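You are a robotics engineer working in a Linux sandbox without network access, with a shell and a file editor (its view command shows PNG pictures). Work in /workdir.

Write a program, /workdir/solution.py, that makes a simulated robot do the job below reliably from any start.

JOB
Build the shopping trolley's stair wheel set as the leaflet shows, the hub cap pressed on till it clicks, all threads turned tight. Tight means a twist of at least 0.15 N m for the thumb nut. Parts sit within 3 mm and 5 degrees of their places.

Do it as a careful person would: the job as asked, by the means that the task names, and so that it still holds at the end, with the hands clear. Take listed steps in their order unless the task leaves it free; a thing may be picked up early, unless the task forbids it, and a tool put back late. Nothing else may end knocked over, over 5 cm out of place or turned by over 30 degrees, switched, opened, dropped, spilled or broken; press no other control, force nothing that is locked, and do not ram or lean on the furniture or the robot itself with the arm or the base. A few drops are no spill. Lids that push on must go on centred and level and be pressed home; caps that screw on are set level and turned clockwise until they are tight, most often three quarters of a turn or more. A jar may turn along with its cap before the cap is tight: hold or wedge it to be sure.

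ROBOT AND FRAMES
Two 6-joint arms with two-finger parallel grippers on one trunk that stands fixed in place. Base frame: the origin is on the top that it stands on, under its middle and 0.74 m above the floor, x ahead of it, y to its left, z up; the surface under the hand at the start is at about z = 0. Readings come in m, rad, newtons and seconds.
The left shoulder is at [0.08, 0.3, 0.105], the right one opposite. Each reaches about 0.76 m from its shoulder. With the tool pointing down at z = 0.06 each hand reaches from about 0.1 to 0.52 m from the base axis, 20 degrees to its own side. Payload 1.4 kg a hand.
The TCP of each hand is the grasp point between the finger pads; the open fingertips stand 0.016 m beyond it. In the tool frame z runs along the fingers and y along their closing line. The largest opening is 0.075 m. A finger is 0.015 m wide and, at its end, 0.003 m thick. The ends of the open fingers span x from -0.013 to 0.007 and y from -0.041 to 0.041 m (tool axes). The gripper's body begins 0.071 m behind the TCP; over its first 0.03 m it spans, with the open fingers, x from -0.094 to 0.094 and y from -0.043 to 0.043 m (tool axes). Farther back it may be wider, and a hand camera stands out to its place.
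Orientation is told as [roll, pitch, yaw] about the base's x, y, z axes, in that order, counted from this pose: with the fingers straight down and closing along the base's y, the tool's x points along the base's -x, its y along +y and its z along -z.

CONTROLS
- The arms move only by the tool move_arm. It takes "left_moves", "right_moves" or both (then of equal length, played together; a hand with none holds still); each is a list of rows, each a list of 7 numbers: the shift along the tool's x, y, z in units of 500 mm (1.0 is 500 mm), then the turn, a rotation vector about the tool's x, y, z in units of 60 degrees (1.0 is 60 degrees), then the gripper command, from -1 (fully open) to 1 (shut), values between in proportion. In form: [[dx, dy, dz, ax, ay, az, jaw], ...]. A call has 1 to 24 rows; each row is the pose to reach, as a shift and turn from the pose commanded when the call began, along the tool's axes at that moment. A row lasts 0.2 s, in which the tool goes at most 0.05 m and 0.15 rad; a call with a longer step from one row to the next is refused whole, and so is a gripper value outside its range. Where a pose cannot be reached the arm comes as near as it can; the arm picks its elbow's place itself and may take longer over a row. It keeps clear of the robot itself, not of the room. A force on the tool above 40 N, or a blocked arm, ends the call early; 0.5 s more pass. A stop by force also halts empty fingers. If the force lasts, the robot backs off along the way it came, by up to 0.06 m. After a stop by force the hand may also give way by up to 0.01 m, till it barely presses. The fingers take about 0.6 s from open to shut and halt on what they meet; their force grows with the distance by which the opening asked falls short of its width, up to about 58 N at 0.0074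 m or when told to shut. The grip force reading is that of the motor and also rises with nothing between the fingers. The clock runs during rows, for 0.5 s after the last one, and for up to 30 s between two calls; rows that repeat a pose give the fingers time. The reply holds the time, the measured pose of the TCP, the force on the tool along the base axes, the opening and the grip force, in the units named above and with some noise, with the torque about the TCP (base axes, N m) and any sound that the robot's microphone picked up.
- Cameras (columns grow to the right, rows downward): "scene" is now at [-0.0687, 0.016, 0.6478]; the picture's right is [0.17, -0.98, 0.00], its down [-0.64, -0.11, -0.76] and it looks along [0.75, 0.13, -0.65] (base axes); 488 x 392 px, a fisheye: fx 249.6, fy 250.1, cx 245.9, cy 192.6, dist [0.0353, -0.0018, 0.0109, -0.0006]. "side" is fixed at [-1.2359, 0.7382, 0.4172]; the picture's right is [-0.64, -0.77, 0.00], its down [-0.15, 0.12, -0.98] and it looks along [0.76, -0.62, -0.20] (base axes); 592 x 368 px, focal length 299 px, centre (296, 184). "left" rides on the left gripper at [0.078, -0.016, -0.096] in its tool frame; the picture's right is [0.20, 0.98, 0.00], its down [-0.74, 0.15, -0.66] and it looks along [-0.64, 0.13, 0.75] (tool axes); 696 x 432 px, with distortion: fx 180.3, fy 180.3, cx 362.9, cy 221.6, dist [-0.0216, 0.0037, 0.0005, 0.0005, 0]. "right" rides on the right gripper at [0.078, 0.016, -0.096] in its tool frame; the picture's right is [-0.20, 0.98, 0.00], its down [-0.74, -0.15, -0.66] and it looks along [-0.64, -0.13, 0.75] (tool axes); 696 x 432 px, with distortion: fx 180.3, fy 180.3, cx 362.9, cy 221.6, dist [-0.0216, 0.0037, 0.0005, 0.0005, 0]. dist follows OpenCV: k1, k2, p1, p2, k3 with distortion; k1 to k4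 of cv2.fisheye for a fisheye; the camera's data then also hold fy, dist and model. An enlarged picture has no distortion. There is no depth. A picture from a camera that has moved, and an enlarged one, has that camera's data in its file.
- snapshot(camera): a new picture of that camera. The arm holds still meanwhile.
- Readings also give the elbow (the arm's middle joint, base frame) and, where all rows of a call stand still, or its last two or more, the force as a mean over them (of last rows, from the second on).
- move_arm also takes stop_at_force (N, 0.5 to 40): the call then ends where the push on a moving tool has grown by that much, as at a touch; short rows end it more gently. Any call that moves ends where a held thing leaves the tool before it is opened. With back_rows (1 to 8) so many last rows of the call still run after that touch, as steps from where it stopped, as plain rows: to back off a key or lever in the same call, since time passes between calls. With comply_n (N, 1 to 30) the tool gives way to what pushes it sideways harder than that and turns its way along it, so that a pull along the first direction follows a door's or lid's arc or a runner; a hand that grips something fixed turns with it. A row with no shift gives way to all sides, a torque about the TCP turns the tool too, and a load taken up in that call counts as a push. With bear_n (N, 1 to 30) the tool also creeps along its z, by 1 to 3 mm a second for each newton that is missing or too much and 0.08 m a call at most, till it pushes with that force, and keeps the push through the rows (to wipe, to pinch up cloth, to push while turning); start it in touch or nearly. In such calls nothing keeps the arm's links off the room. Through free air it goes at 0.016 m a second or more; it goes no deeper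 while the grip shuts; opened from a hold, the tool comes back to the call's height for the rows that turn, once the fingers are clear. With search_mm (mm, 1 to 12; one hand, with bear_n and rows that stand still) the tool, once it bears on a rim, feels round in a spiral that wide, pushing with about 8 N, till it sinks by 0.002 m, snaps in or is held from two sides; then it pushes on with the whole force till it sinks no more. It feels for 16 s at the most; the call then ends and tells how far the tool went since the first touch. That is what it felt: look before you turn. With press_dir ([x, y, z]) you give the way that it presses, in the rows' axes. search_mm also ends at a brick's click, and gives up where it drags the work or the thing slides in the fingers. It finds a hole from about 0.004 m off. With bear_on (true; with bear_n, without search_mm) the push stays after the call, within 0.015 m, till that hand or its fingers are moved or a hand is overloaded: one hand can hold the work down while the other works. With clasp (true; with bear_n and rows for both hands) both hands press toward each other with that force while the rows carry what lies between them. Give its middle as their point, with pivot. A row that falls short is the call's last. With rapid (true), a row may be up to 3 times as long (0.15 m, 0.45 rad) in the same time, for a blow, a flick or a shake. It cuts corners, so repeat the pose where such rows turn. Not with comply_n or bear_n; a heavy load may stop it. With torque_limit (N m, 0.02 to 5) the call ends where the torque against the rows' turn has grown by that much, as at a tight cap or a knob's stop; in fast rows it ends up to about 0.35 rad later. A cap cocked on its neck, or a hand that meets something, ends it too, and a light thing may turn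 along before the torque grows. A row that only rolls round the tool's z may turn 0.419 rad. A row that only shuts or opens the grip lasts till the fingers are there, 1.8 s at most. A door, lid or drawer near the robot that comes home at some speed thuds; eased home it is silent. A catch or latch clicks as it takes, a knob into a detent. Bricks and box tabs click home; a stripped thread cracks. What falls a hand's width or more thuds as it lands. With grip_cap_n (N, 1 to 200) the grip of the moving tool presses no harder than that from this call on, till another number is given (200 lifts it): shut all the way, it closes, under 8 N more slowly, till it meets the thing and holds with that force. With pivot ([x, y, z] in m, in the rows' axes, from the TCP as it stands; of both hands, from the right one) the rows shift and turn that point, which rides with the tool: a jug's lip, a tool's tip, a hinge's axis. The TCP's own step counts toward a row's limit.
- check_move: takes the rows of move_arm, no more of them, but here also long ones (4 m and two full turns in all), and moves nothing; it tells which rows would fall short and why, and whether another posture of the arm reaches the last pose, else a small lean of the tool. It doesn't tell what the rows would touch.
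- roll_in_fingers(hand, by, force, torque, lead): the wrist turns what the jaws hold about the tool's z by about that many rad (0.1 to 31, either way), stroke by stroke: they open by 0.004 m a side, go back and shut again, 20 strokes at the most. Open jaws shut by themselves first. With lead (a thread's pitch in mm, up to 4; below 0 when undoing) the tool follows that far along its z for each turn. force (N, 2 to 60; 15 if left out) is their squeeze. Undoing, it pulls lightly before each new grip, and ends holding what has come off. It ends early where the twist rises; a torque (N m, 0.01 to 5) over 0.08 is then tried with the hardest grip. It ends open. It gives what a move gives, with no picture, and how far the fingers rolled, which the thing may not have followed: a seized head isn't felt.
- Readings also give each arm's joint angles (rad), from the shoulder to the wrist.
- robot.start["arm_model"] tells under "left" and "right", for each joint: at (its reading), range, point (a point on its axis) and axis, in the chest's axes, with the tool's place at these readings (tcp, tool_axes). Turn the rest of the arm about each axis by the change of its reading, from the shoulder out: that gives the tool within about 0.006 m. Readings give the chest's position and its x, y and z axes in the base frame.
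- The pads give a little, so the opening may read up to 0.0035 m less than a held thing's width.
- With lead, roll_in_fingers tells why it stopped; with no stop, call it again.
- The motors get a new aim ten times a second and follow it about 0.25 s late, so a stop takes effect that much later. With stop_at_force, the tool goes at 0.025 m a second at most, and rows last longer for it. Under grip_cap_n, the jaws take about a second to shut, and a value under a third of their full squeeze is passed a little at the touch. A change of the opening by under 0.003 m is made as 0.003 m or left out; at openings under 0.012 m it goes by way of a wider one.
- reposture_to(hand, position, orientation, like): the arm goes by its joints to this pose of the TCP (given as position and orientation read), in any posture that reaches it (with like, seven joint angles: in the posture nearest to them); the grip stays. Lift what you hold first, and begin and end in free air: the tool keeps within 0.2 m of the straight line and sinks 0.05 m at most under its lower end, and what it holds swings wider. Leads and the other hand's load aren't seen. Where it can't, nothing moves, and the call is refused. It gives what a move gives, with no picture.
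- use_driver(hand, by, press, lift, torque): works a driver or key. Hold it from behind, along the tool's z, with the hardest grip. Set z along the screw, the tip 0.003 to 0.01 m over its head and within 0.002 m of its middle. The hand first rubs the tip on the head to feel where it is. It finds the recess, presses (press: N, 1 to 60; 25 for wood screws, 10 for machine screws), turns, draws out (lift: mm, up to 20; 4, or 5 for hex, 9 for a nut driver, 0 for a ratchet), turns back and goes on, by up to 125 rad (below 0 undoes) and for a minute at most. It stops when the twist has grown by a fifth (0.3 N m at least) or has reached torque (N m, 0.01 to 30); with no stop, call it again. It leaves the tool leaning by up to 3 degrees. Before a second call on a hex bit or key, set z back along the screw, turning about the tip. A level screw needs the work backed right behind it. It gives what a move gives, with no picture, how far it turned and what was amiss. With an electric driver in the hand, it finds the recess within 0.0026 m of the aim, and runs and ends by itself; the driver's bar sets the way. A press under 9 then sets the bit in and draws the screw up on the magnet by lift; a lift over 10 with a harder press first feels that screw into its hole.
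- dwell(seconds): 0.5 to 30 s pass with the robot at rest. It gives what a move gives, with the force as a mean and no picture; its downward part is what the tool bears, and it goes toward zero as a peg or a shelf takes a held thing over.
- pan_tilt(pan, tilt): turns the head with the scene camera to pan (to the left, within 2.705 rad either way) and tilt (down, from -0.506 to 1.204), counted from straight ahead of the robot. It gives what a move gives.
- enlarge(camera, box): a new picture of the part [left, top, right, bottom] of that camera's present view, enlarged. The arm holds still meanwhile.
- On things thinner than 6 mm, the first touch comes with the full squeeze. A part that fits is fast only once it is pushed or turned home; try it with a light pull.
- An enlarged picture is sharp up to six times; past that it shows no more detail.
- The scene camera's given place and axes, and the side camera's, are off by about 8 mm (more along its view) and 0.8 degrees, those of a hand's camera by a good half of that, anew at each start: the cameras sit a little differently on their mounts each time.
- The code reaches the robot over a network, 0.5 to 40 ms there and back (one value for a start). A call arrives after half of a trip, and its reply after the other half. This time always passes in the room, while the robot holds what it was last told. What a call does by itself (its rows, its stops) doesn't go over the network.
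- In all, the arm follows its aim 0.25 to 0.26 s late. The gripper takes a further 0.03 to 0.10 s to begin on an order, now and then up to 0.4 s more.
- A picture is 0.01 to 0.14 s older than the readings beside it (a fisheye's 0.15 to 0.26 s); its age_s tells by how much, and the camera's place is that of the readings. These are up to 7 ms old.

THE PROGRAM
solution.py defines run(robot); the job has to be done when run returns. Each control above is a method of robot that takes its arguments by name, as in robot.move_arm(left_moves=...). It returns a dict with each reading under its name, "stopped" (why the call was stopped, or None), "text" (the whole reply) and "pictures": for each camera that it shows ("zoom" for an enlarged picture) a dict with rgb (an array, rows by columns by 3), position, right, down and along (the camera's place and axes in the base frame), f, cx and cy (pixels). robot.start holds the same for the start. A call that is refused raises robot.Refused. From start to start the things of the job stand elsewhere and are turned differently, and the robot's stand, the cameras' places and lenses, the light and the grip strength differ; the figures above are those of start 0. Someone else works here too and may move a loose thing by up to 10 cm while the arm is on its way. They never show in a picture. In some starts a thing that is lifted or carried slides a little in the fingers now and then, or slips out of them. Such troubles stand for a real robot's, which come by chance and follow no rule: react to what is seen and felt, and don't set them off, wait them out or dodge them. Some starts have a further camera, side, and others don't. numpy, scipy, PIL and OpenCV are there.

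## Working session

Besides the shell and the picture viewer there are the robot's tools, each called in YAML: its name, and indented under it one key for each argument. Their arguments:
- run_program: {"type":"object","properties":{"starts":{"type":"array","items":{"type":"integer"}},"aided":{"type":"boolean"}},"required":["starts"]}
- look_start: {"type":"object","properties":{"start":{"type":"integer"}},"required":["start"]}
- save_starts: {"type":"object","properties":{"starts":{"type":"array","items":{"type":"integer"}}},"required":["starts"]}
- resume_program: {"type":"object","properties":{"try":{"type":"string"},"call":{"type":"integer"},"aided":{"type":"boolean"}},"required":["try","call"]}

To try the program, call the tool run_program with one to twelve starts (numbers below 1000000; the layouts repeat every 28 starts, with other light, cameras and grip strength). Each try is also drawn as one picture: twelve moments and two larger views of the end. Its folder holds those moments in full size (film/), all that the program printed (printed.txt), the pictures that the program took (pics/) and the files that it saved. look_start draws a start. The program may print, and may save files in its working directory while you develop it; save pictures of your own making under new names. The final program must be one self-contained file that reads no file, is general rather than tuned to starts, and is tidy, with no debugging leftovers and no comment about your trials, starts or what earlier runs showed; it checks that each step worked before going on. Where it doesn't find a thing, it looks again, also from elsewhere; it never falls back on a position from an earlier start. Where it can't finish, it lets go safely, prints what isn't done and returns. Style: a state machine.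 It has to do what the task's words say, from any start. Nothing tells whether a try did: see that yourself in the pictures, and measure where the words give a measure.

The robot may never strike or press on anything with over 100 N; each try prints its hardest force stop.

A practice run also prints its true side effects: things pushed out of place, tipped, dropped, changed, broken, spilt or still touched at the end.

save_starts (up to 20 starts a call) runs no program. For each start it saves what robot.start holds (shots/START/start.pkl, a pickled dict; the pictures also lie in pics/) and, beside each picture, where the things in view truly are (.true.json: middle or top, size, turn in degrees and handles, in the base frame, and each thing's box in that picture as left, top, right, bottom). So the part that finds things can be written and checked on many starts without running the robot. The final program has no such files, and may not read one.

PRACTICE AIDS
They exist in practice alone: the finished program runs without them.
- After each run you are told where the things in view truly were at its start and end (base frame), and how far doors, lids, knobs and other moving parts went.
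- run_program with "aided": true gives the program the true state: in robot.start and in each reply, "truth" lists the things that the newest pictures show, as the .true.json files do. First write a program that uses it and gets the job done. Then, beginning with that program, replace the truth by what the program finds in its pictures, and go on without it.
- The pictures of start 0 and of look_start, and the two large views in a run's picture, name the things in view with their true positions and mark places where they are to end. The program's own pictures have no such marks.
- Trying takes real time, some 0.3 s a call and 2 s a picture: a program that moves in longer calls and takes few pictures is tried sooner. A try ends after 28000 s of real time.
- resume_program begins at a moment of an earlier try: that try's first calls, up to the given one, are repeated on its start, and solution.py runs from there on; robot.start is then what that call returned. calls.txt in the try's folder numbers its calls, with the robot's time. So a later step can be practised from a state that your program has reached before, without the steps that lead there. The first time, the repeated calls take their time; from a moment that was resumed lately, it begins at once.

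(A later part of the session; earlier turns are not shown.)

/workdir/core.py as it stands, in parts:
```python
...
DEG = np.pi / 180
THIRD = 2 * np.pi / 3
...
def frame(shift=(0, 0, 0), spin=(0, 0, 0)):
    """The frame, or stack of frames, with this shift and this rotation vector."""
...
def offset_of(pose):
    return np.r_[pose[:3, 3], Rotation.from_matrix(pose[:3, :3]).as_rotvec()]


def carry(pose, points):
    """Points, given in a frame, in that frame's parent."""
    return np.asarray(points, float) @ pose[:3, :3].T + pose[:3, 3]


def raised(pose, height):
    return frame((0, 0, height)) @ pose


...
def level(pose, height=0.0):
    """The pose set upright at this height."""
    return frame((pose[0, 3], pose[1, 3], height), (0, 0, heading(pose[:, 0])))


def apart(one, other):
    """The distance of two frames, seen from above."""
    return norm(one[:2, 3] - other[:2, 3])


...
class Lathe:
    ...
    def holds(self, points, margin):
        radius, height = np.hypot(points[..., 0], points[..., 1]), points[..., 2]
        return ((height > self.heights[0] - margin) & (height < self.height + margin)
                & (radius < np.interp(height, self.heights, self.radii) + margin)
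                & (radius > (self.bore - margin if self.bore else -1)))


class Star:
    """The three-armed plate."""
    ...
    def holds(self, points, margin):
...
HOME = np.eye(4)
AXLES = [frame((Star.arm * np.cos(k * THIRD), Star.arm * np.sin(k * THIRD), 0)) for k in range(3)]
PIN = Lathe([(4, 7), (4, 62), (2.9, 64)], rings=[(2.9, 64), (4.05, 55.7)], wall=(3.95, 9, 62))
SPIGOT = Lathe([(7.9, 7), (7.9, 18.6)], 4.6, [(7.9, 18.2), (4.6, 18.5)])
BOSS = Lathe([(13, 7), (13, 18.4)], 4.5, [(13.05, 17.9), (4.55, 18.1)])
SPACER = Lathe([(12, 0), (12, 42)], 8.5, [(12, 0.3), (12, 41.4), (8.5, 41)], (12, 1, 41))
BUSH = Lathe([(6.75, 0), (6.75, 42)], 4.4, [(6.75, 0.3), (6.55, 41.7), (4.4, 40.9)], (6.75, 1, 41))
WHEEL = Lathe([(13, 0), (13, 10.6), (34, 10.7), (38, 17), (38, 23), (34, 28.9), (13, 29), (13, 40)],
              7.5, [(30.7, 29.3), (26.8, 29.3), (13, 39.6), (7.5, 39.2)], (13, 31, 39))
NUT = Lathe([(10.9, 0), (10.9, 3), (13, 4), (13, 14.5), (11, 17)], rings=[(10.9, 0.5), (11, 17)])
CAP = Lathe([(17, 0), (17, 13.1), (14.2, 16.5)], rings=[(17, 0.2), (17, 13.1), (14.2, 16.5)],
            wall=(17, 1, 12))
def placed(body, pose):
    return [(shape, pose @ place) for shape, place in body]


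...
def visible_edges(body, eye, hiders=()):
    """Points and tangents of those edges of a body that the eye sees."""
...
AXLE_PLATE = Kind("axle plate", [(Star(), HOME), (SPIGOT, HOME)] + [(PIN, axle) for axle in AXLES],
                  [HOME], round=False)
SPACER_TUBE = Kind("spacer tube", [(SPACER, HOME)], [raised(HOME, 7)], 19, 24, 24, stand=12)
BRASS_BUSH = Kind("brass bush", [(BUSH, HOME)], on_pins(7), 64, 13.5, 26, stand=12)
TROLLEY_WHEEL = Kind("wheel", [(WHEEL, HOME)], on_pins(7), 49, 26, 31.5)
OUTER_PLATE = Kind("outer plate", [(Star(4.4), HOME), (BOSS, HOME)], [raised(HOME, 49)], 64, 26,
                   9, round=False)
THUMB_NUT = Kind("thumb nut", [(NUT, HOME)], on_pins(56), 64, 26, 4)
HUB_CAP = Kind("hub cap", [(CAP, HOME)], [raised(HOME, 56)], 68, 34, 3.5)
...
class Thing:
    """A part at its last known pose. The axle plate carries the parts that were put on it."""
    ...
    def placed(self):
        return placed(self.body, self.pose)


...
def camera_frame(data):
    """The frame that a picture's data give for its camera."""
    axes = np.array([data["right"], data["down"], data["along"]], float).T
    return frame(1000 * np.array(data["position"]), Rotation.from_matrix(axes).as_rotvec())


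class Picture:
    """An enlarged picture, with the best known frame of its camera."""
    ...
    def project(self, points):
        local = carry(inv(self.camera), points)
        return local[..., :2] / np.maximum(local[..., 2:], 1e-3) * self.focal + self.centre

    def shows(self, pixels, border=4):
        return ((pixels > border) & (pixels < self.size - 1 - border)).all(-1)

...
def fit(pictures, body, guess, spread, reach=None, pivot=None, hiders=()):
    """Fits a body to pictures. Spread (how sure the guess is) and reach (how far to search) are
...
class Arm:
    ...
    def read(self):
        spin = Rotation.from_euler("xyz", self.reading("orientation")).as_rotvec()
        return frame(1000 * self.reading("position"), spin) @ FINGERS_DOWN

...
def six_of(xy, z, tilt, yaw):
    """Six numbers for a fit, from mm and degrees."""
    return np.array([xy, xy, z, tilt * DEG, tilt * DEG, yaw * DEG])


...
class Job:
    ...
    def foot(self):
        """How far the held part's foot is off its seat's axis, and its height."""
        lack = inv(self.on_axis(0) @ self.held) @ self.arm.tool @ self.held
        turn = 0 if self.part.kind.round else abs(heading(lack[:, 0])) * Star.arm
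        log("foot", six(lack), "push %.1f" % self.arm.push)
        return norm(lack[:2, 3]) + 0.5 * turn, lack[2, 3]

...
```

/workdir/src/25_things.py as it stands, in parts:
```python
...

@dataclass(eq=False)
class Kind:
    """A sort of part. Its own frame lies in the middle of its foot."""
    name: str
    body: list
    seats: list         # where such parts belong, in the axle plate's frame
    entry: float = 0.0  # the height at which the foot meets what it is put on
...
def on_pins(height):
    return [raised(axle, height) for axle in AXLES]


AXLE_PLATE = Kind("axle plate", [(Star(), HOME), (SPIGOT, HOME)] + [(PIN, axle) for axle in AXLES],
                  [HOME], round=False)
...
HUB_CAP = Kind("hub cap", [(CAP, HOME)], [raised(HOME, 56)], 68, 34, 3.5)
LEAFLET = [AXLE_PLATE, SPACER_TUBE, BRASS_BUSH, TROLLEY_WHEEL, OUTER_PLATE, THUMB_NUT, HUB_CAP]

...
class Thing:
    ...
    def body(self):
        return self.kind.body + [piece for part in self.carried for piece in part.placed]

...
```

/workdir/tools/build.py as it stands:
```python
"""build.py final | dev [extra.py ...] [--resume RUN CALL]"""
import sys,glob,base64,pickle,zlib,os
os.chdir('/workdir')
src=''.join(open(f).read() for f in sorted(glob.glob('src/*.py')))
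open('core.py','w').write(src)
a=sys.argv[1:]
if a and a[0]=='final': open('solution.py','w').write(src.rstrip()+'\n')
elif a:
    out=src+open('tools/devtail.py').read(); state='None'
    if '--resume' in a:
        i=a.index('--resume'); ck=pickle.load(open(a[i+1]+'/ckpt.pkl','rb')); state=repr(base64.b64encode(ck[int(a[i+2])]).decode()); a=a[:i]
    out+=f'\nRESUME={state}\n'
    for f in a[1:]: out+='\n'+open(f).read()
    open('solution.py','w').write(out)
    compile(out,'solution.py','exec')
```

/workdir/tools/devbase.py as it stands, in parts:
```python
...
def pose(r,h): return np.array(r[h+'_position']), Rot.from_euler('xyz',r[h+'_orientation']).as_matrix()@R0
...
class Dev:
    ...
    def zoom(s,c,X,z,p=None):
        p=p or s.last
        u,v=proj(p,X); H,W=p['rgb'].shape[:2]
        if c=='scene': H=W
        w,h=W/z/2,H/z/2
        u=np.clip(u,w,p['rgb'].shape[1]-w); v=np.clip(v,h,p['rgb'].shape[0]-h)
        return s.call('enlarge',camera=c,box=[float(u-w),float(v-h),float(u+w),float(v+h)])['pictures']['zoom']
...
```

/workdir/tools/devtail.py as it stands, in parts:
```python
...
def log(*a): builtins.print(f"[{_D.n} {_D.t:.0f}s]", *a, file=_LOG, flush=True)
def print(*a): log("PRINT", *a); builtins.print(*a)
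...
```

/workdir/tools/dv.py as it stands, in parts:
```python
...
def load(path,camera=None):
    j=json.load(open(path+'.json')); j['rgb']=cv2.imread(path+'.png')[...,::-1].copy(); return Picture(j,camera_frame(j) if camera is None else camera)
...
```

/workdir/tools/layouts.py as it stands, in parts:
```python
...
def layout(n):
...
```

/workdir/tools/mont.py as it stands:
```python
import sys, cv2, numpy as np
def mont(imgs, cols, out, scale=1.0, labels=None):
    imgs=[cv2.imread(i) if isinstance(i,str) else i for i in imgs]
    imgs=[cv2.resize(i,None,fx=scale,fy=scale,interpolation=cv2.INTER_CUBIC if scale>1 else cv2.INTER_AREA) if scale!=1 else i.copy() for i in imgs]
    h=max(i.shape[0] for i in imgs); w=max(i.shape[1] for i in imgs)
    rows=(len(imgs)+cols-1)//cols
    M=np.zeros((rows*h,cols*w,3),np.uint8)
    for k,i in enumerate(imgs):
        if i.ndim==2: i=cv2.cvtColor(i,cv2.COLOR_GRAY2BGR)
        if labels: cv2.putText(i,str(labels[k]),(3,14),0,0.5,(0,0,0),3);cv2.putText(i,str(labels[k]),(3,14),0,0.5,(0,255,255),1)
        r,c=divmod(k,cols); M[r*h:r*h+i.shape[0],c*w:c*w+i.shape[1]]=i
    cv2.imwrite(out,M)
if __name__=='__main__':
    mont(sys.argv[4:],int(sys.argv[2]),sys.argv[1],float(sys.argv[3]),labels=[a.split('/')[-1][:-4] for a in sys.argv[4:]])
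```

View /workdir/runs/023_start45/film.png

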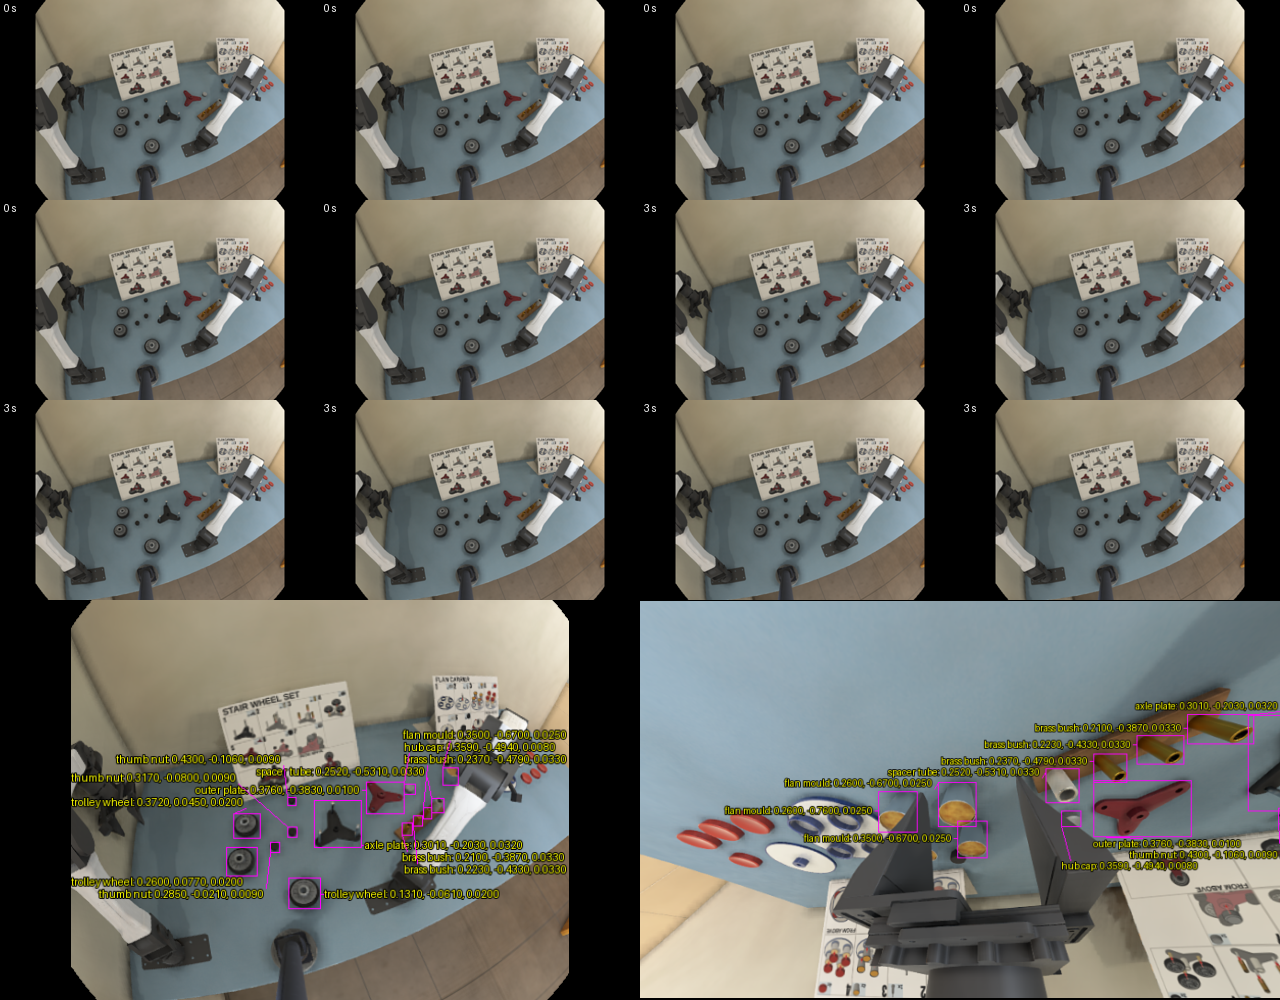

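```bash
cd /workdir
head -5 runs/023_start45/dev.txt | cut -c1-300; ls runs/023_start28/pics | grep png; python3 tools/mont.py view/a.png 5 0.75 $(ls runs/023_start28/pics/*zoom.png) $(ls runs/023_start28/pics/*scene.png | tail -1); python3 -c "
import pickle
for t in pickle.load(open('/workdir/runs/023_start48/truth.pkl','rb')):
    if 'board' in t['name'] or 'carrier' in t['name']: print(t)"
```

```text
[0 0s] STATE survey 
[1 3s]     move_arm 24  [384.  369.1 126.6] F [-5.1, -2.9, -2.7] M [-0.02, 0.07, 0.04] w 74.9 0.1 stopped in row 12 (left hand): the arm was blocked (forearm on something outside); the commanded pose is now the measured one the left forearm leant on something, up to 41 N | hardest press of base, tru
[1 3s] Traceback (most recent call last):
  File "solution.py", line 1205, in run
    _D.job = job = Job(P); job.run(job.survey)
000_left.png
000_right.png
000_scene.png
000_side.png
008_zoom.png
011_zoom.png
013_zoom.png
015_zoom.png
017_zoom.png
020_zoom.png
022_zoom.png
024_zoom.png
026_scene.png
{'name': 'peg board', 'centre': [0.159, 0.147, 0.012], 'size': [0.2, 0.044, 0.024], 'yaw': -71.0, 'tilt': 0, 'foot_top_z': [0.0, 0.024]}
{'name': 'flan carrier base', 'centre': [0.31, -0.42, 0.011], 'size': [0.188, 0.188, 0.021], 'yaw': -90.0, 'tilt': 0, 'foot_top_z': [0.0, 0.021]}
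```

View /workdir/view/a.png

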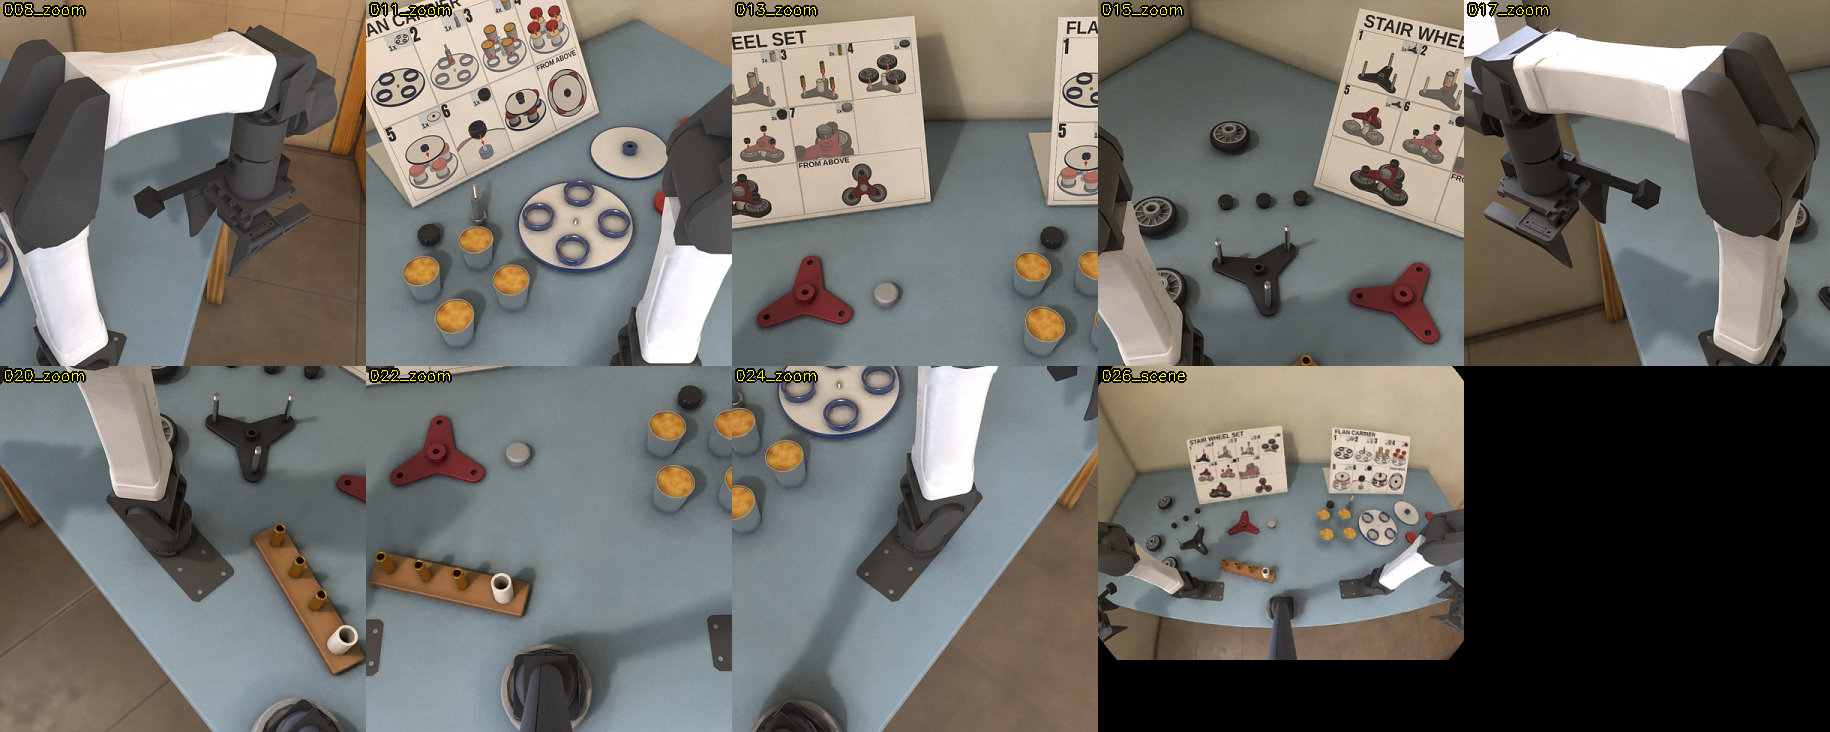

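```bash
cd /workdir
cat > tools/tiles.py <<'EOF'
import sys,json,glob; sys.path.insert(0,'/workdir'); sys.path.insert(0,'/workdir/tools')
from core import *
from layouts import layout
KINDS={"axle plate":AXLE_PLATE,"spacer tube":SPACER_TUBE,"brass bush":BRASS_BUSH,"trolley wheel":TROLLEY_WHEEL,"outer plate":OUTER_PLATE,"thumb nut":THUMB_NUT,"hub cap":HUB_CAP}
def tiles(run,n=None):
    out=[]
    for f in sorted(glob.glob(f'{run}/pics/*zoom.png'))[:n]:
        d=json.load(open(f[:-3]+'json')); d['rgb']=cv2.imread(f)[...,::-1]
        if d['rgb'].shape[:2]==(488,488): out.append(Picture(d,camera_frame(d)))
    return out
def truth(start):
    return [Thing(KINDS[t['name']],frame((*t['xy'],t['z'][0]),(0,0,t['yaw']))) for t in layout(start%28) if t['name'] in KINDS]
EOF
python3 tools/build.py; cat runs/023_start28/pics/013_zoom.json; python3 - <<'EOF'
import sys; sys.path.insert(0,'/workdir/tools')
from tiles import *
np.set_printoptions(precision=2,suppress=True,linewidth=200)
for s in (28,29,30,31,32,36,48):
    P=tiles(f'/workdir/runs/023_start{s}'); print('start',s)
    seen=set()
    for t in truth(s):
        best=None
        for p in P:
            if not p.shows(p.project(t.pose[:3,3]),40): continue
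            f=fit([p],t.body,t.pose,six_of(20,0.4,0.3,0.01 if t.kind.round else 3),six_of(22,0,0,0))
            if best is None or f.match>best[0].match: best=f,p
        if best is None: print('  none',t.kind.name); continue
        f,p=best
        top=carry(f.pose,{'axle plate':(35,0,7),'outer plate':(35,0,7),'wheel':(-34,0,26),'brass bush':(-6,0,20),'spacer tube':(-11,0,20)}.get(t.kind.name,(0,0,t.kind.height)))
        if t.kind.name in('brass bush','spacer tube'): top=f.pose[:3,3]+(0,0,20)
        u,v=np.clip(p.project(top).round().astype(int),2,485); c=p.rgb[v-2:v+3,u-2:u+3].mean((0,1))
        if t.kind.name not in seen or f.match<0.7: print('  %-12s'%t.kind.name,t.pose[:2,3].round(),'err',(f.pose[:2,3]-t.pose[:2,3]).round(1),'match %.2f n %d'%(f.match,f.count),'rgb',c.round(),'med',np.median(p.rgb.reshape(-1,3),0).round())
        seen.add(t.kind.name)
EOF
```

```text
{"position": [-0.0709, 0.0001, 0.6413], "right": [0.0012, -1.0, 0.0], "down": [-0.7022, -0.0008, -0.712], "along": [0.712, 0.0009, -0.7022], "f": 691.8, "cx": 243.6, "cy": 244.1, "age_s": 0.235}start 28
  axle plate   [250. 344.] err [ 4.4 10.4] match 0.87 n 340 rgb [44. 40. 36.] med [106. 109. 104.]
  spacer tube  [121.  52.] err [6.7 2.8] match 0.96 n 105 rgb [125. 114. 101.] med [122. 131. 132.]
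  brass bush   [157. 197.] err [-1.2  9.9] match 0.93 n 70 rgb [103.  62.  17.] med [115. 113. 112.]
  wheel        [134. 430.] err [3.4 7.1] match 0.52 n 105 rgb [141. 129. 114.] med [106. 109. 104.]
  outer plate  [334. 151.] err [7.6 3.6] match 0.99 n 279 rgb [109.  43.  41.] med [125. 134. 130.]
  thumb nut    [409. 379.] err [ 4.8 12.4] match 0.78 n 35 rgb [40. 36. 31.] med [106. 109. 104.]
  hub cap      [335.  37.] err [4.8 5.6] match 0.83 n 111 rgb [150. 141. 132.] med [122. 131. 132.]
start 29
  axle plate   [227. 316.] err [-11.1  -8.6] match 0.63 n 248 rgb [31. 30. 28.] med [80. 90. 87.]
  spacer tube  [130.  -2.] err [-11.7   2.5] match 0.97 n 106 rgb [57. 53. 44.] med [ 87. 100. 101.]
  brass bush   [175. 141.] err [-13.6  -3.3] match 0.96 n 72 rgb [74. 51. 15.] med [83. 87. 86.]
  wheel        [164. 472.] err [-14.1 -14.7] match 0.52 n 104 rgb [56. 62. 60.] med [80. 90. 87.]
  outer plate  [301. 121.] err [-21.1  -1.8] match 0.66 n 186 rgb [80. 32. 32.] med [ 87. 100. 101.]
  thumb nut    [359. 464.] err [-22.  -13.7] match 0.59 n 26 rgb [27. 26. 23.] med [80. 90. 87.]
  thumb nut    [332. 419.] err [-19.3 -11.8] match 0.59 n 26 rgb [28. 26. 23.] med [80. 90. 87.]
  hub cap      [475.  34.] err [-21.2   3.2] match 0.58 n 77 rgb [100. 101.  94.] med [ 89. 102. 100.]
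start 30
  axle plate   [293.  86.] err [13.6  0.4] match 0.82 n 320 rgb [38. 35. 30.] med [ 99. 108. 104.]
  spacer tube  [ 258. -225.] err [ 13.1 -11.5] match 1.00 n 110 rgb [153. 141. 122.] med [102. 103.  98.]
  brass bush   [177. -98.] err [7.5 1.7] match 0.93 n 70 rgb [83. 55. 16.] med [ 99. 108. 104.]
  wheel        [174. 236.] err [3.4 5.5] match 1.00 n 200 rgb [28. 26. 21.] med [91. 93. 89.]
  outer plate  [356. -87.] err [ 9.5 -2.3] match 1.00 n 282 rgb [92. 34. 32.] med [ 99. 108. 104.]
  thumb nut    [319. 269.] err [ 3.7 10.1] match 0.86 n 38 rgb [30. 28. 21.] med [86. 93. 85.]
  hub cap      [ 346. -218.] err [ 6.  -2.5] match 0.83 n 110 rgb [125. 119. 106.] med [ 99. 108. 104.]
start 31
  axle plate   [314. 294.] err [1.  6.7] match 0.89 n 347 rgb [36. 33. 30.] med [90. 94. 90.]
  spacer tube  [94. 23.] err [4.6 1. ] match 0.95 n 105 rgb [50. 44. 34.] med [101. 109. 110.]
  brass bush   [180. 146.] err [-0.3  2.6] match 0.95 n 71 rgb [88. 52. 11.] med [95. 92. 88.]
  wheel        [155. 465.] err [ 13.9 -20.7] match 0.41 n 83 rgb [70. 67. 63.] med [90. 94. 90.]
  wheel        [181. 614.] err [  3.1 -21.1] match 0.40 n 80 rgb [46. 43. 39.] med [85. 79. 71.]
  outer plate  [307. 118.] err [1.6 6. ] match 0.96 n 225 rgb [90. 32. 32.] med [90. 94. 90.]
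  thumb nut    [366. 484.] err [1.5 7.7] match 0.76 n 34 rgb [30. 27. 23.] med [90. 94. 90.]
  hub cap      [446.  87.] err [4.9 0.3] match 0.88 n 118 rgb [119. 112. 105.] med [101. 109. 110.]
start 32
  axle plate   [226. 307.] err [-0.8  1.4] match 0.93 n 358 rgb [36. 29. 23.] med [90. 85. 76.]
  spacer tube  [111.   8.] err [0.4 1.3] match 0.94 n 102 rgb [67. 52. 40.] med [112. 111. 105.]
  brass bush   [155. 152.] err [-0.3 -0.8] match 0.91 n 68 rgb [99. 55. 14.] med [96. 91. 84.]
  wheel        [255. 454.] err [-0.8  2.3] match 1.00 n 201 rgb [68. 59. 50.] med [90. 85. 76.]
  wheel        [176. 582.] err [-20.5 -16.9] match 0.07 n 14 rgb [56. 47. 40.] med [90. 77. 60.]
  outer plate  [347. 144.] err [0.3 1.9] match 1.00 n 283 rgb [91. 34. 29.] med [90. 85. 76.]
  thumb nut    [378. 489.] err [0.  3.5] match 0.87 n 39 rgb [30. 23. 16.] med [90. 85. 76.]
  hub cap      [383. -24.] err [2.3 0.6] match 0.90 n 120 rgb [133. 117. 102.] med [112. 111. 105.]
start 36
  axle plate   [215. 314.] err [-2.1 -6.7] match 0.84 n 330 rgb [40. 41. 39.] med [110. 124. 126.]
  spacer tube  [197.  39.] err [-7.3 -6. ] match 0.92 n 101 rgb [184. 185. 171.] med [111. 131. 138.]
  brass bush   [156. 183.] err [-0.7 -5.9] match 0.92 n 69 rgb [91. 68. 26.] med [110. 124. 126.]
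  wheel        [263. 488.] err [ -1.7 -13.5] match 0.99 n 199 rgb [60. 65. 63.] med [ 98. 110. 112.]
  wheel        [219. 598.] err [ -7.1 -17.2] match 0.19 n 38 rgb [49. 48. 42.] med [ 98. 110. 112.]
  outer plate  [323. 126.] err [ 2.9 -6.9] match 0.98 n 247 rgb [95. 41. 41.] med [ 98. 110. 112.]
  thumb nut    [376. 455.] err [ -0.5 -11.9] match 0.84 n 38 rgb [34. 33. 30.] med [ 98. 110. 112.]
  hub cap      [294.   9.] err [-7.3 -4.7] match 0.83 n 110 rgb [139. 145. 143.] med [111. 131. 138.]
start 48
  axle plate   [281. 286.] err [15.4 -0.4] match 0.87 n 340 rgb [38. 36. 30.] med [92. 99. 90.]
  spacer tube  [183.  79.] err [ 8.6 -8.4] match 0.95 n 105 rgb [169. 160. 135.] med [104. 116. 111.]
  brass bush   [133. 221.] err [12.5  0.2] match 0.92 n 69 rgb [84. 55. 15.] med [102. 102.  88.]
  wheel        [190. 422.] err [14.6 -0.3] match 1.00 n 200 rgb [79. 78. 69.] med [92. 99. 90.]
  wheel        [254. 627.] err [-9.6 16.3] match 0.20 n 41 rgb [45. 41. 33.] med [92. 99. 90.]
  outer plate  [290. 111.] err [10.4 -9.2] match 0.84 n 230 rgb [86. 36. 32.] med [106. 118. 107.]
  thumb nut    [316. 394.] err [16.8  2.7] match 0.80 n 35 rgb [35. 32. 25.] med [102. 102.  88.]
  hub cap      [310. -30.] err [ 10.7 -10.2] match 0.77 n 103 rgb [129. 126. 111.] med [104. 116. 111.]
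```

```bash
cd /workdir && python3 - <<'EOF'
import re
p='src/25_things.py'; s=open(p).read()
s=s.replace('''@dataclass(eq=False)
class Kind:
    """A sort of part. Its own frame lies in the middle of its foot."""
    name: str
    body: list
''','''# Colours against the table's, as logarithms: lightness, red to green and blue to green; then how
# far each may differ.
BLACK = (-1.2, 0.15, -0.15), (0.45, 0.25, 0.25)
RED = (-0.7, 0.9, -0.05), (0.5, 0.25, 0.25)
BRASS = (-0.7, 0.45, -1.0), (0.7, 0.25, 0.3)
PALE = (0.2, 0.14, -0.1), (0.5, 0.08, 0.08)


@dataclass(eq=False)
class Kind:
    """A sort of part. Its own frame lies in the middle of its foot."""
    name: str
    colour: tuple
    body: list
''')
a=s.index('AXLE_PLATE = Kind'); b=s.index('LEAFLET = ')
s=s[:a]+'''AXLE_PLATE = Kind("axle plate", BLACK,
                  [(Star(), HOME), (SPIGOT, HOME)] + [(PIN, axle) for axle in AXLES], [HOME],
                  round=False)
SPACER_TUBE = Kind("spacer tube", PALE, [(SPACER, HOME)], [raised(HOME, 7)], 19, 24, 24, stand=12)
BRASS_BUSH = Kind("brass bush", BRASS, [(BUSH, HOME)], on_pins(7), 64, 13.5, 26, stand=12)
TROLLEY_WHEEL = Kind("wheel", BLACK, [(WHEEL, HOME)], on_pins(7), 49, 26, 31.5)
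OUTER_PLATE = Kind("outer plate", RED, [(Star(4.4), HOME), (BOSS, HOME)], [raised(HOME, 49)], 64,
                   26, 9, round=False)
THUMB_NUT = Kind("thumb nut", BLACK, [(NUT, HOME)], on_pins(56), 64, 26, 5.5)
HUB_CAP = Kind("hub cap", PALE, [(CAP, HOME)], [raised(HOME, 56)], 68, 34, 3.5)
'''+s[b:]
open(p,'w').write(s)
EOF
cat > src/35_search.py <<'EOF'
# ---------------------------------------------------------------------------------------------
# Finding parts anywhere on the table: by colour and size first, then by their edges
# ---------------------------------------------------------------------------------------------

CELL = 3.0
TABLE = np.stack(np.meshgrid(np.arange(0, 640, CELL), np.arange(-750, 750, CELL), [0.0],
                             indexing="ij"), -1)[:, :, 0]


def six_of(xy, z, tilt, yaw):
    """Six numbers for a fit, from mm and degrees."""
    return np.array([xy, xy, z, tilt * DEG, tilt * DEG, yaw * DEG])


def plan_view(picture, height):
    """The picture's shades laid on a level plane over the table, and which cells it shows."""
    pixels = picture.project(TABLE + (0, 0, height)).astype(np.float32)
    shade = np.log(cv2.GaussianBlur(picture.rgb, (0, 0), 1.0) + 6)
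    return cv2.remap(shade, pixels, None, cv2.INTER_LINEAR), picture.shows(pixels)


def stencil(kind, yaw):
    """A filter that answers to a patch of the part's size with nothing like it around."""
    span = np.arange(-(count := int(kind.radius / CELL) + 7), count + 1) * CELL
    cells = carry(frame(spin=(0, 0, -yaw)), np.stack(np.meshgrid(span, span, [0], indexing="ij"),
                                                     -1)[:, :, 0])
    shape = kind.body[0][0]
    if kind.round:
        within, near, far = (norm(cells, axis=2) < kind.radius + more for more in (-1, 7, 16))
    else:
        within, near, far = (shape.holds(cells + (0, 0, 3.5), more) for more in (-1, 7, 16))
    return (within / within.sum() - (far & ~near) / (far & ~near).sum()).astype(np.float32)


def hunches(picture, kind, table, keep=6):
    """Poses at which the picture shows a patch of this kind's colour and size."""
    shade, shown = plan_view(picture, kind.stand + 0.6 * kind.body[0][0].height)
    shade -= table
    tint = np.dstack([shade.mean(2), shade[..., 0] - shade[..., 1], shade[..., 2] - shade[..., 1]])
    alike = np.exp(-0.5 * np.square((tint - kind.colour[0]) / kind.colour[1]).sum(2)) * shown
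    yaws = [0.0] if kind.round else np.arange(10) * THIRD / 10
    answers = np.array([cv2.filter2D(alike, -1, stencil(kind, yaw)) for yaw in yaws])
    best = answers.max(0)
    peaks = np.argwhere((best >= maximum_filter(best, 9)) & (best > 0.12))
    peaks = sorted(map(tuple, peaks), key=lambda cell: -best[cell])[:keep]
    return [frame(TABLE[cell] + (0, 0, kind.stand), (0, 0, yaws[answers[:, *cell].argmax()]))
            for cell in peaks]


def detect(pictures, kinds):
    """The things of these kinds that pictures of one camera show, each with its fit."""
    views = [plan_view(picture, 0) for picture in pictures]
    table = np.median(np.concatenate([shade[shown & (np.abs(TABLE[..., 0] - 270) < 200)]
                                      for shade, shown in views]), axis=0)
    finds = []
    for picture, kind in product(pictures, kinds):
        turn = 0 if kind.round else 9
        for pose in hunches(picture, kind, table):
            if picture.shows(picture.project(carry(pose, (0, 0, kind.height / 2))), 20):
                found = fit([picture], kind.body, pose, six_of(10, 0.4, 0.3, turn + 0.01),
                            six_of(12, 0, 0, turn))
                finds.append((Thing(kind, level(found.pose, kind.stand)), found))
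    return finds
EOF
python3 tools/build.py; cat > /tmp/e1.py <<'EOF'
import sys,time; sys.path.insert(0,'/workdir/tools')
from tiles import *
np.set_printoptions(precision=2,suppress=True,linewidth=200)
for s in map(int,sys.argv[1:]):
    P=tiles(f'/workdir/runs/023_start{s}'); t0=time.time(); F=detect(P,LEAFLET); T=truth(s); print('start',s,len(F),'%.1fs'%(time.time()-t0))
    for k in LEAFLET:
        good=[max([f.match for x,f in F if x.kind is k and apart(x.pose,t.pose)<28],default=0) for t in T if t.kind is k]
        bad=sorted([(round(float(f.match),2),int(f.count),x.pose[:2,3].round().astype(int).tolist()) for x,f in F if x.kind is k and all(apart(x.pose,t.pose)>=28 for t in T if t.kind is k)],reverse=True)[:3]
        print('  %-12s'%k.name,np.array(good),bad)
EOF
python3 /tmp/e1.py 28 29 30 32 > /tmp/o1 & python3 /tmp/e1.py 31 36 48 > /tmp/o2; wait; cat /tmp/o1 /tmp/o2
```

```text
start 28 177 14.9s
  axle plate   [0.87] [(0.38, 147, [423, -235]), (0.37, 144, [85, -331]), (0.36, 140, [69, 325])]
  spacer tube  [0.95] [(0.56, 61, [-3, 38]), (0.55, 60, [218, 524]), (0.53, 58, [351, -457])]
  brass bush   [0.95 0.97 0.99] [(0.56, 42, [292, -156]), (0.55, 41, [376, -252]), (0.51, 38, [270, -149])]
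  wheel        [0.34 0.49 0.94] [(0.51, 102, [68, 294]), (0.45, 87, [506, 262]), (0.41, 83, [23, -3])]
  outer plate  [0.99] [(0.46, 130, [530, 295]), (0.31, 56, [292, 211])]
  thumb nut    [0.78 0.82 0.8 ] [(0.79, 26, [152, 26]), (0.78, 35, [528, 269]), (0.71, 32, [508, 253])]
  hub cap      [0.85] [(0.63, 82, [359, -377]), (0.6, 80, [273, -379]), (0.59, 78, [281, -381])]
start 29 182 15.3s
  axle plate   [0.62] [(0.35, 137, [398, -219]), (0.32, 102, [229, 612]), (0.3, 117, [58, 315])]
  spacer tube  [0.97] [(0.45, 50, [231, -502]), (0.45, 49, [335, -425]), (0.45, 49, [326, -335])]
  brass bush   [0.97 0.95 0.97] [(0.55, 41, [260, -233]), (0.51, 38, [256, -180]), (0.51, 38, [251, -148])]
  wheel        [0.   0.67 0.  ] [(0.62, 124, [268, 576]), (0.5, 101, [230, 454]), (0.41, 78, [268, 562])]
  outer plate  [0.65] [(0.25, 70, [276, -548]), (0.23, 64, [240, -568]), (0.21, 45, [239, 162])]
  thumb nut    [0.6  0.59 0.6 ] [(0.67, 30, [524, 217]), (0.64, 29, [470, 236]), (0.64, 29, [464, 191])]
  hub cap      [0.58] [(0.6, 80, [443, 41]), (0.6, 80, [259, -445]), (0.58, 78, [339, -362])]
start 30 203 18.2s
  axle plate   [0.82] [(0.43, 148, [269, -640]), (0.41, 120, [171, 396]), (0.4, 157, [179, 404])]
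  spacer tube  [1.] [(0.57, 62, [0, -24]), (0.56, 62, [501, 127]), (0.53, 58, [347, -649])]
  brass bush   [0.93 0.93 0.97] [(0.55, 41, [378, -385]), (0.47, 35, [273, -398]), (0.47, 33, [358, -483])]
  wheel        [1. 1. 1.] [(0.52, 105, [527, 153]), (0.51, 102, [26, 3]), (0.5, 101, [524, 192])]
  outer plate  [1.] [(0.42, 119, [569, 174])]
  thumb nut    [0.91 0.86 0.82] [(0.76, 34, [444, -424]), (0.76, 25, [47, -290]), (0.73, 32, [323, 366])]
  hub cap      [0.83] [(0.66, 86, [338, 392]), (0.61, 81, [294, -235]), (0.61, 75, [375, -682])]
start 32 175 14.8s
  axle plate   [0.93] [(0.39, 150, [68, 320]), (0.34, 135, [415, -232]), (0.34, 131, [65, 290])]
  spacer tube  [0] [(0.5, 55, [142, 395]), (0.49, 54, [254, -454]), (0.48, 53, [338, -459])]
  brass bush   [0.91 0.96 0.95] [(0.53, 40, [279, -249]), (0.51, 38, [280, -250]), (0.51, 38, [276, -157])]
  wheel        [1.   0.   0.94] [(0.42, 84, [47, 287]), (0.4, 81, [12, -15]), (0.39, 79, [213, 297])]
  outer plate  [1.] [(0.4, 114, [530, 387]), (0.26, 61, [340, -743]), (0.23, 64, [254, -581])]
  thumb nut    [0.89 0.8  0.93] [(0.82, 37, [415, -302]), (0.8, 36, [553, 179]), (0.73, 33, [499, 196])]
  hub cap      [0.9] [(0.62, 83, [268, -380]), (0.61, 79, [269, -466]), (0.58, 76, [356, -379])]
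start 31 196 15.8s
  axle plate   [0.88] [(0.47, 135, [202, 608]), (0.44, 172, [422, -235]), (0.44, 169, [82, -343])]
  spacer tube  [0.95] [(0.67, 43, [254, -466]), (0.56, 61, [-12, 33]), (0.55, 60, [49, 11])]
  brass bush   [0.95 0.97 0.96] [(0.55, 41, [291, -259]), (0.55, 41, [286, -158]), (0.51, 38, [358, -155])]
  wheel        [0. 0. 1.] [(0.53, 107, [302, 299]), (0.51, 103, [17, -15]), (0.5, 101, [48, 286])]
  outer plate  [0.96] [(0.35, 100, [258, -591]), (0.33, 94, [288, -580])]
  thumb nut    [0.78 0.8  0.82] [(0.78, 35, [510, 265]), (0.77, 34, [43, 634]), (0.73, 32, [445, -226])]
  hub cap      [0.86] [(0.61, 81, [275, -379]), (0.61, 81, [269, -384]), (0.58, 77, [275, -465])]
start 36 188 15.7s
  axle plate   [0.84] [(0.37, 144, [591, -416]), (0.36, 139, [58, -317]), (0.35, 134, [390, -237])]
  spacer tube  [0.93] [(0.55, 58, [240, 491]), (0.54, 59, [329, -458]), (0.5, 55, [341, -364])]
  brass bush   [0.92 0.96 0.92] [(0.56, 42, [355, -193]), (0.53, 40, [258, -264]), (0.52, 39, [343, -159])]
  wheel        [0.99 0.   0.57] [(0.49, 99, [246, 451]), (0.44, 88, [200, 298]), (0.39, 78, [40, -284])]
  outer plate  [0.98] []
  thumb nut    [0.82 0.82 0.89] [(0.77, 34, [401, -307]), (0.76, 34, [484, 243]), (0.68, 32, [628, -546])]
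  hub cap      [0.83] [(0.66, 88, [254, -374]), (0.63, 84, [338, -372]), (0.61, 81, [344, -467])]
start 48 206 18.0s
  axle plate   [0.87] [(0.38, 145, [78, -352]), (0.33, 127, [83, 322]), (0.33, 102, [217, 589])]
  spacer tube  [0.95] [(0.57, 62, [-8, -40]), (0.56, 61, [255, -379]), (0.54, 59, [10, 24])]
  brass bush   [0.92 0.93 0.87] [(0.53, 40, [260, -311]), (0.47, 35, [296, -173]), (0.47, 35, [252, -164])]
  wheel        [0.51 0.   0.93] [(0.44, 82, [542, 271]), (0.42, 73, [100, -340]), (0.41, 83, [60, 288])]
  outer plate  [0.84] [(0.41, 116, [613, 308]), (0.41, 115, [596, 315]), (0.39, 110, [598, 315])]
  thumb nut    [0.82 0.8  0.78] [(0.74, 34, [583, 284]), (0.73, 24, [42, -35]), (0.64, 29, [540, 262])]
  hub cap      [0.78] [(0.58, 78, [274, -482]), (0.57, 76, [359, -395]), (0.56, 73, [359, -483])]
```

```bash
cd /workdir && cat > /tmp/e2.py <<'EOF'
import sys; sys.path.insert(0,'/workdir/tools')
from tiles import *
np.set_printoptions(precision=2,suppress=True,linewidth=200)
P=tiles('/workdir/runs/023_start29'); F=detect(P[2:4],[OUTER_PLATE,HUB_CAP,AXLE_PLATE,THUMB_NUT])
ims=[]
for p in P[2:4]:
    im=np.ascontiguousarray(np.clip(p.rgb[...,::-1]*1.5,0,255).astype(np.uint8)); im=cv2.resize(im,None,fx=2,fy=2,interpolation=cv2.INTER_CUBIC)
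    for t,f in F:
        if f.match>0.55:
            for a in p.project(visible_edges(placed(t.body,f.pose),p.eye)[0]): cv2.circle(im,tuple(np.round((2*a+0.5)*16).astype(int)),14,(0,255,0),-1,cv2.LINE_AA,4)
    ims.append(im)
cv2.imwrite('/workdir/view/a.png',np.hstack(ims))
for t,f in F:
    if f.match>0.55: print(t.kind.name,offset_of(f.pose),f.match)
EOF
python3 /tmp/e2.py; cat runs/023_start29/pics/013_zoom.json; ls runs/023_start29/pics
```

```text
outer plate [288.15 116.39  -0.12  -0.     0.     0.17] 0.6390977443609023
hub cap [453.86  37.24  -0.03   0.     0.     0.  ] 0.582089552238806
thumb nut [464.63 183.38  -0.    -0.    -0.    -0.  ] 0.6222222222222222
thumb nut [523.56 217.25   0.     0.    -0.     0.  ] 0.6666666666666666
thumb nut [476.38 225.46   0.01   0.    -0.    -0.  ] 0.6
outer plate [293.2  119.63  -0.06  -0.     0.     0.17] 0.6457399103139013
axle plate [216.08 307.59  -0.13  -0.01   0.     1.95] 0.6234096692111959
thumb nut [312.64 407.22  -0.01   0.    -0.    -0.  ] 0.6
thumb nut [336.91 450.28  -0.01   0.    -0.    -0.  ] 0.6
thumb nut [333.4  320.72  -0.01   0.    -0.    -0.  ] 0.5909090909090909
{"position": [-0.0706, 0.0001, 0.6409], "right": [0.0013, -1.0, 0.0], "down": [-0.7028, -0.0009, -0.7114], "along": [0.7114, 0.0009, -0.7028], "f": 691.8, "cx": 243.6, "cy": 244.1, "age_s": 0.194}000_left.json
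000_left.png
000_right.json
000_right.png
000_scene.json
000_scene.png
000_side.json
000_side.png
008_zoom.json
008_zoom.png
011_zoom.json
011_zoom.png
013_zoom.json
013_zoom.png
015_zoom.json
015_zoom.png
017_zoom.json
017_zoom.png
020_zoom.json
020_zoom.png
022_zoom.json
022_zoom.png
024_zoom.json
024_zoom.png
026_scene.json
026_scene.png
```

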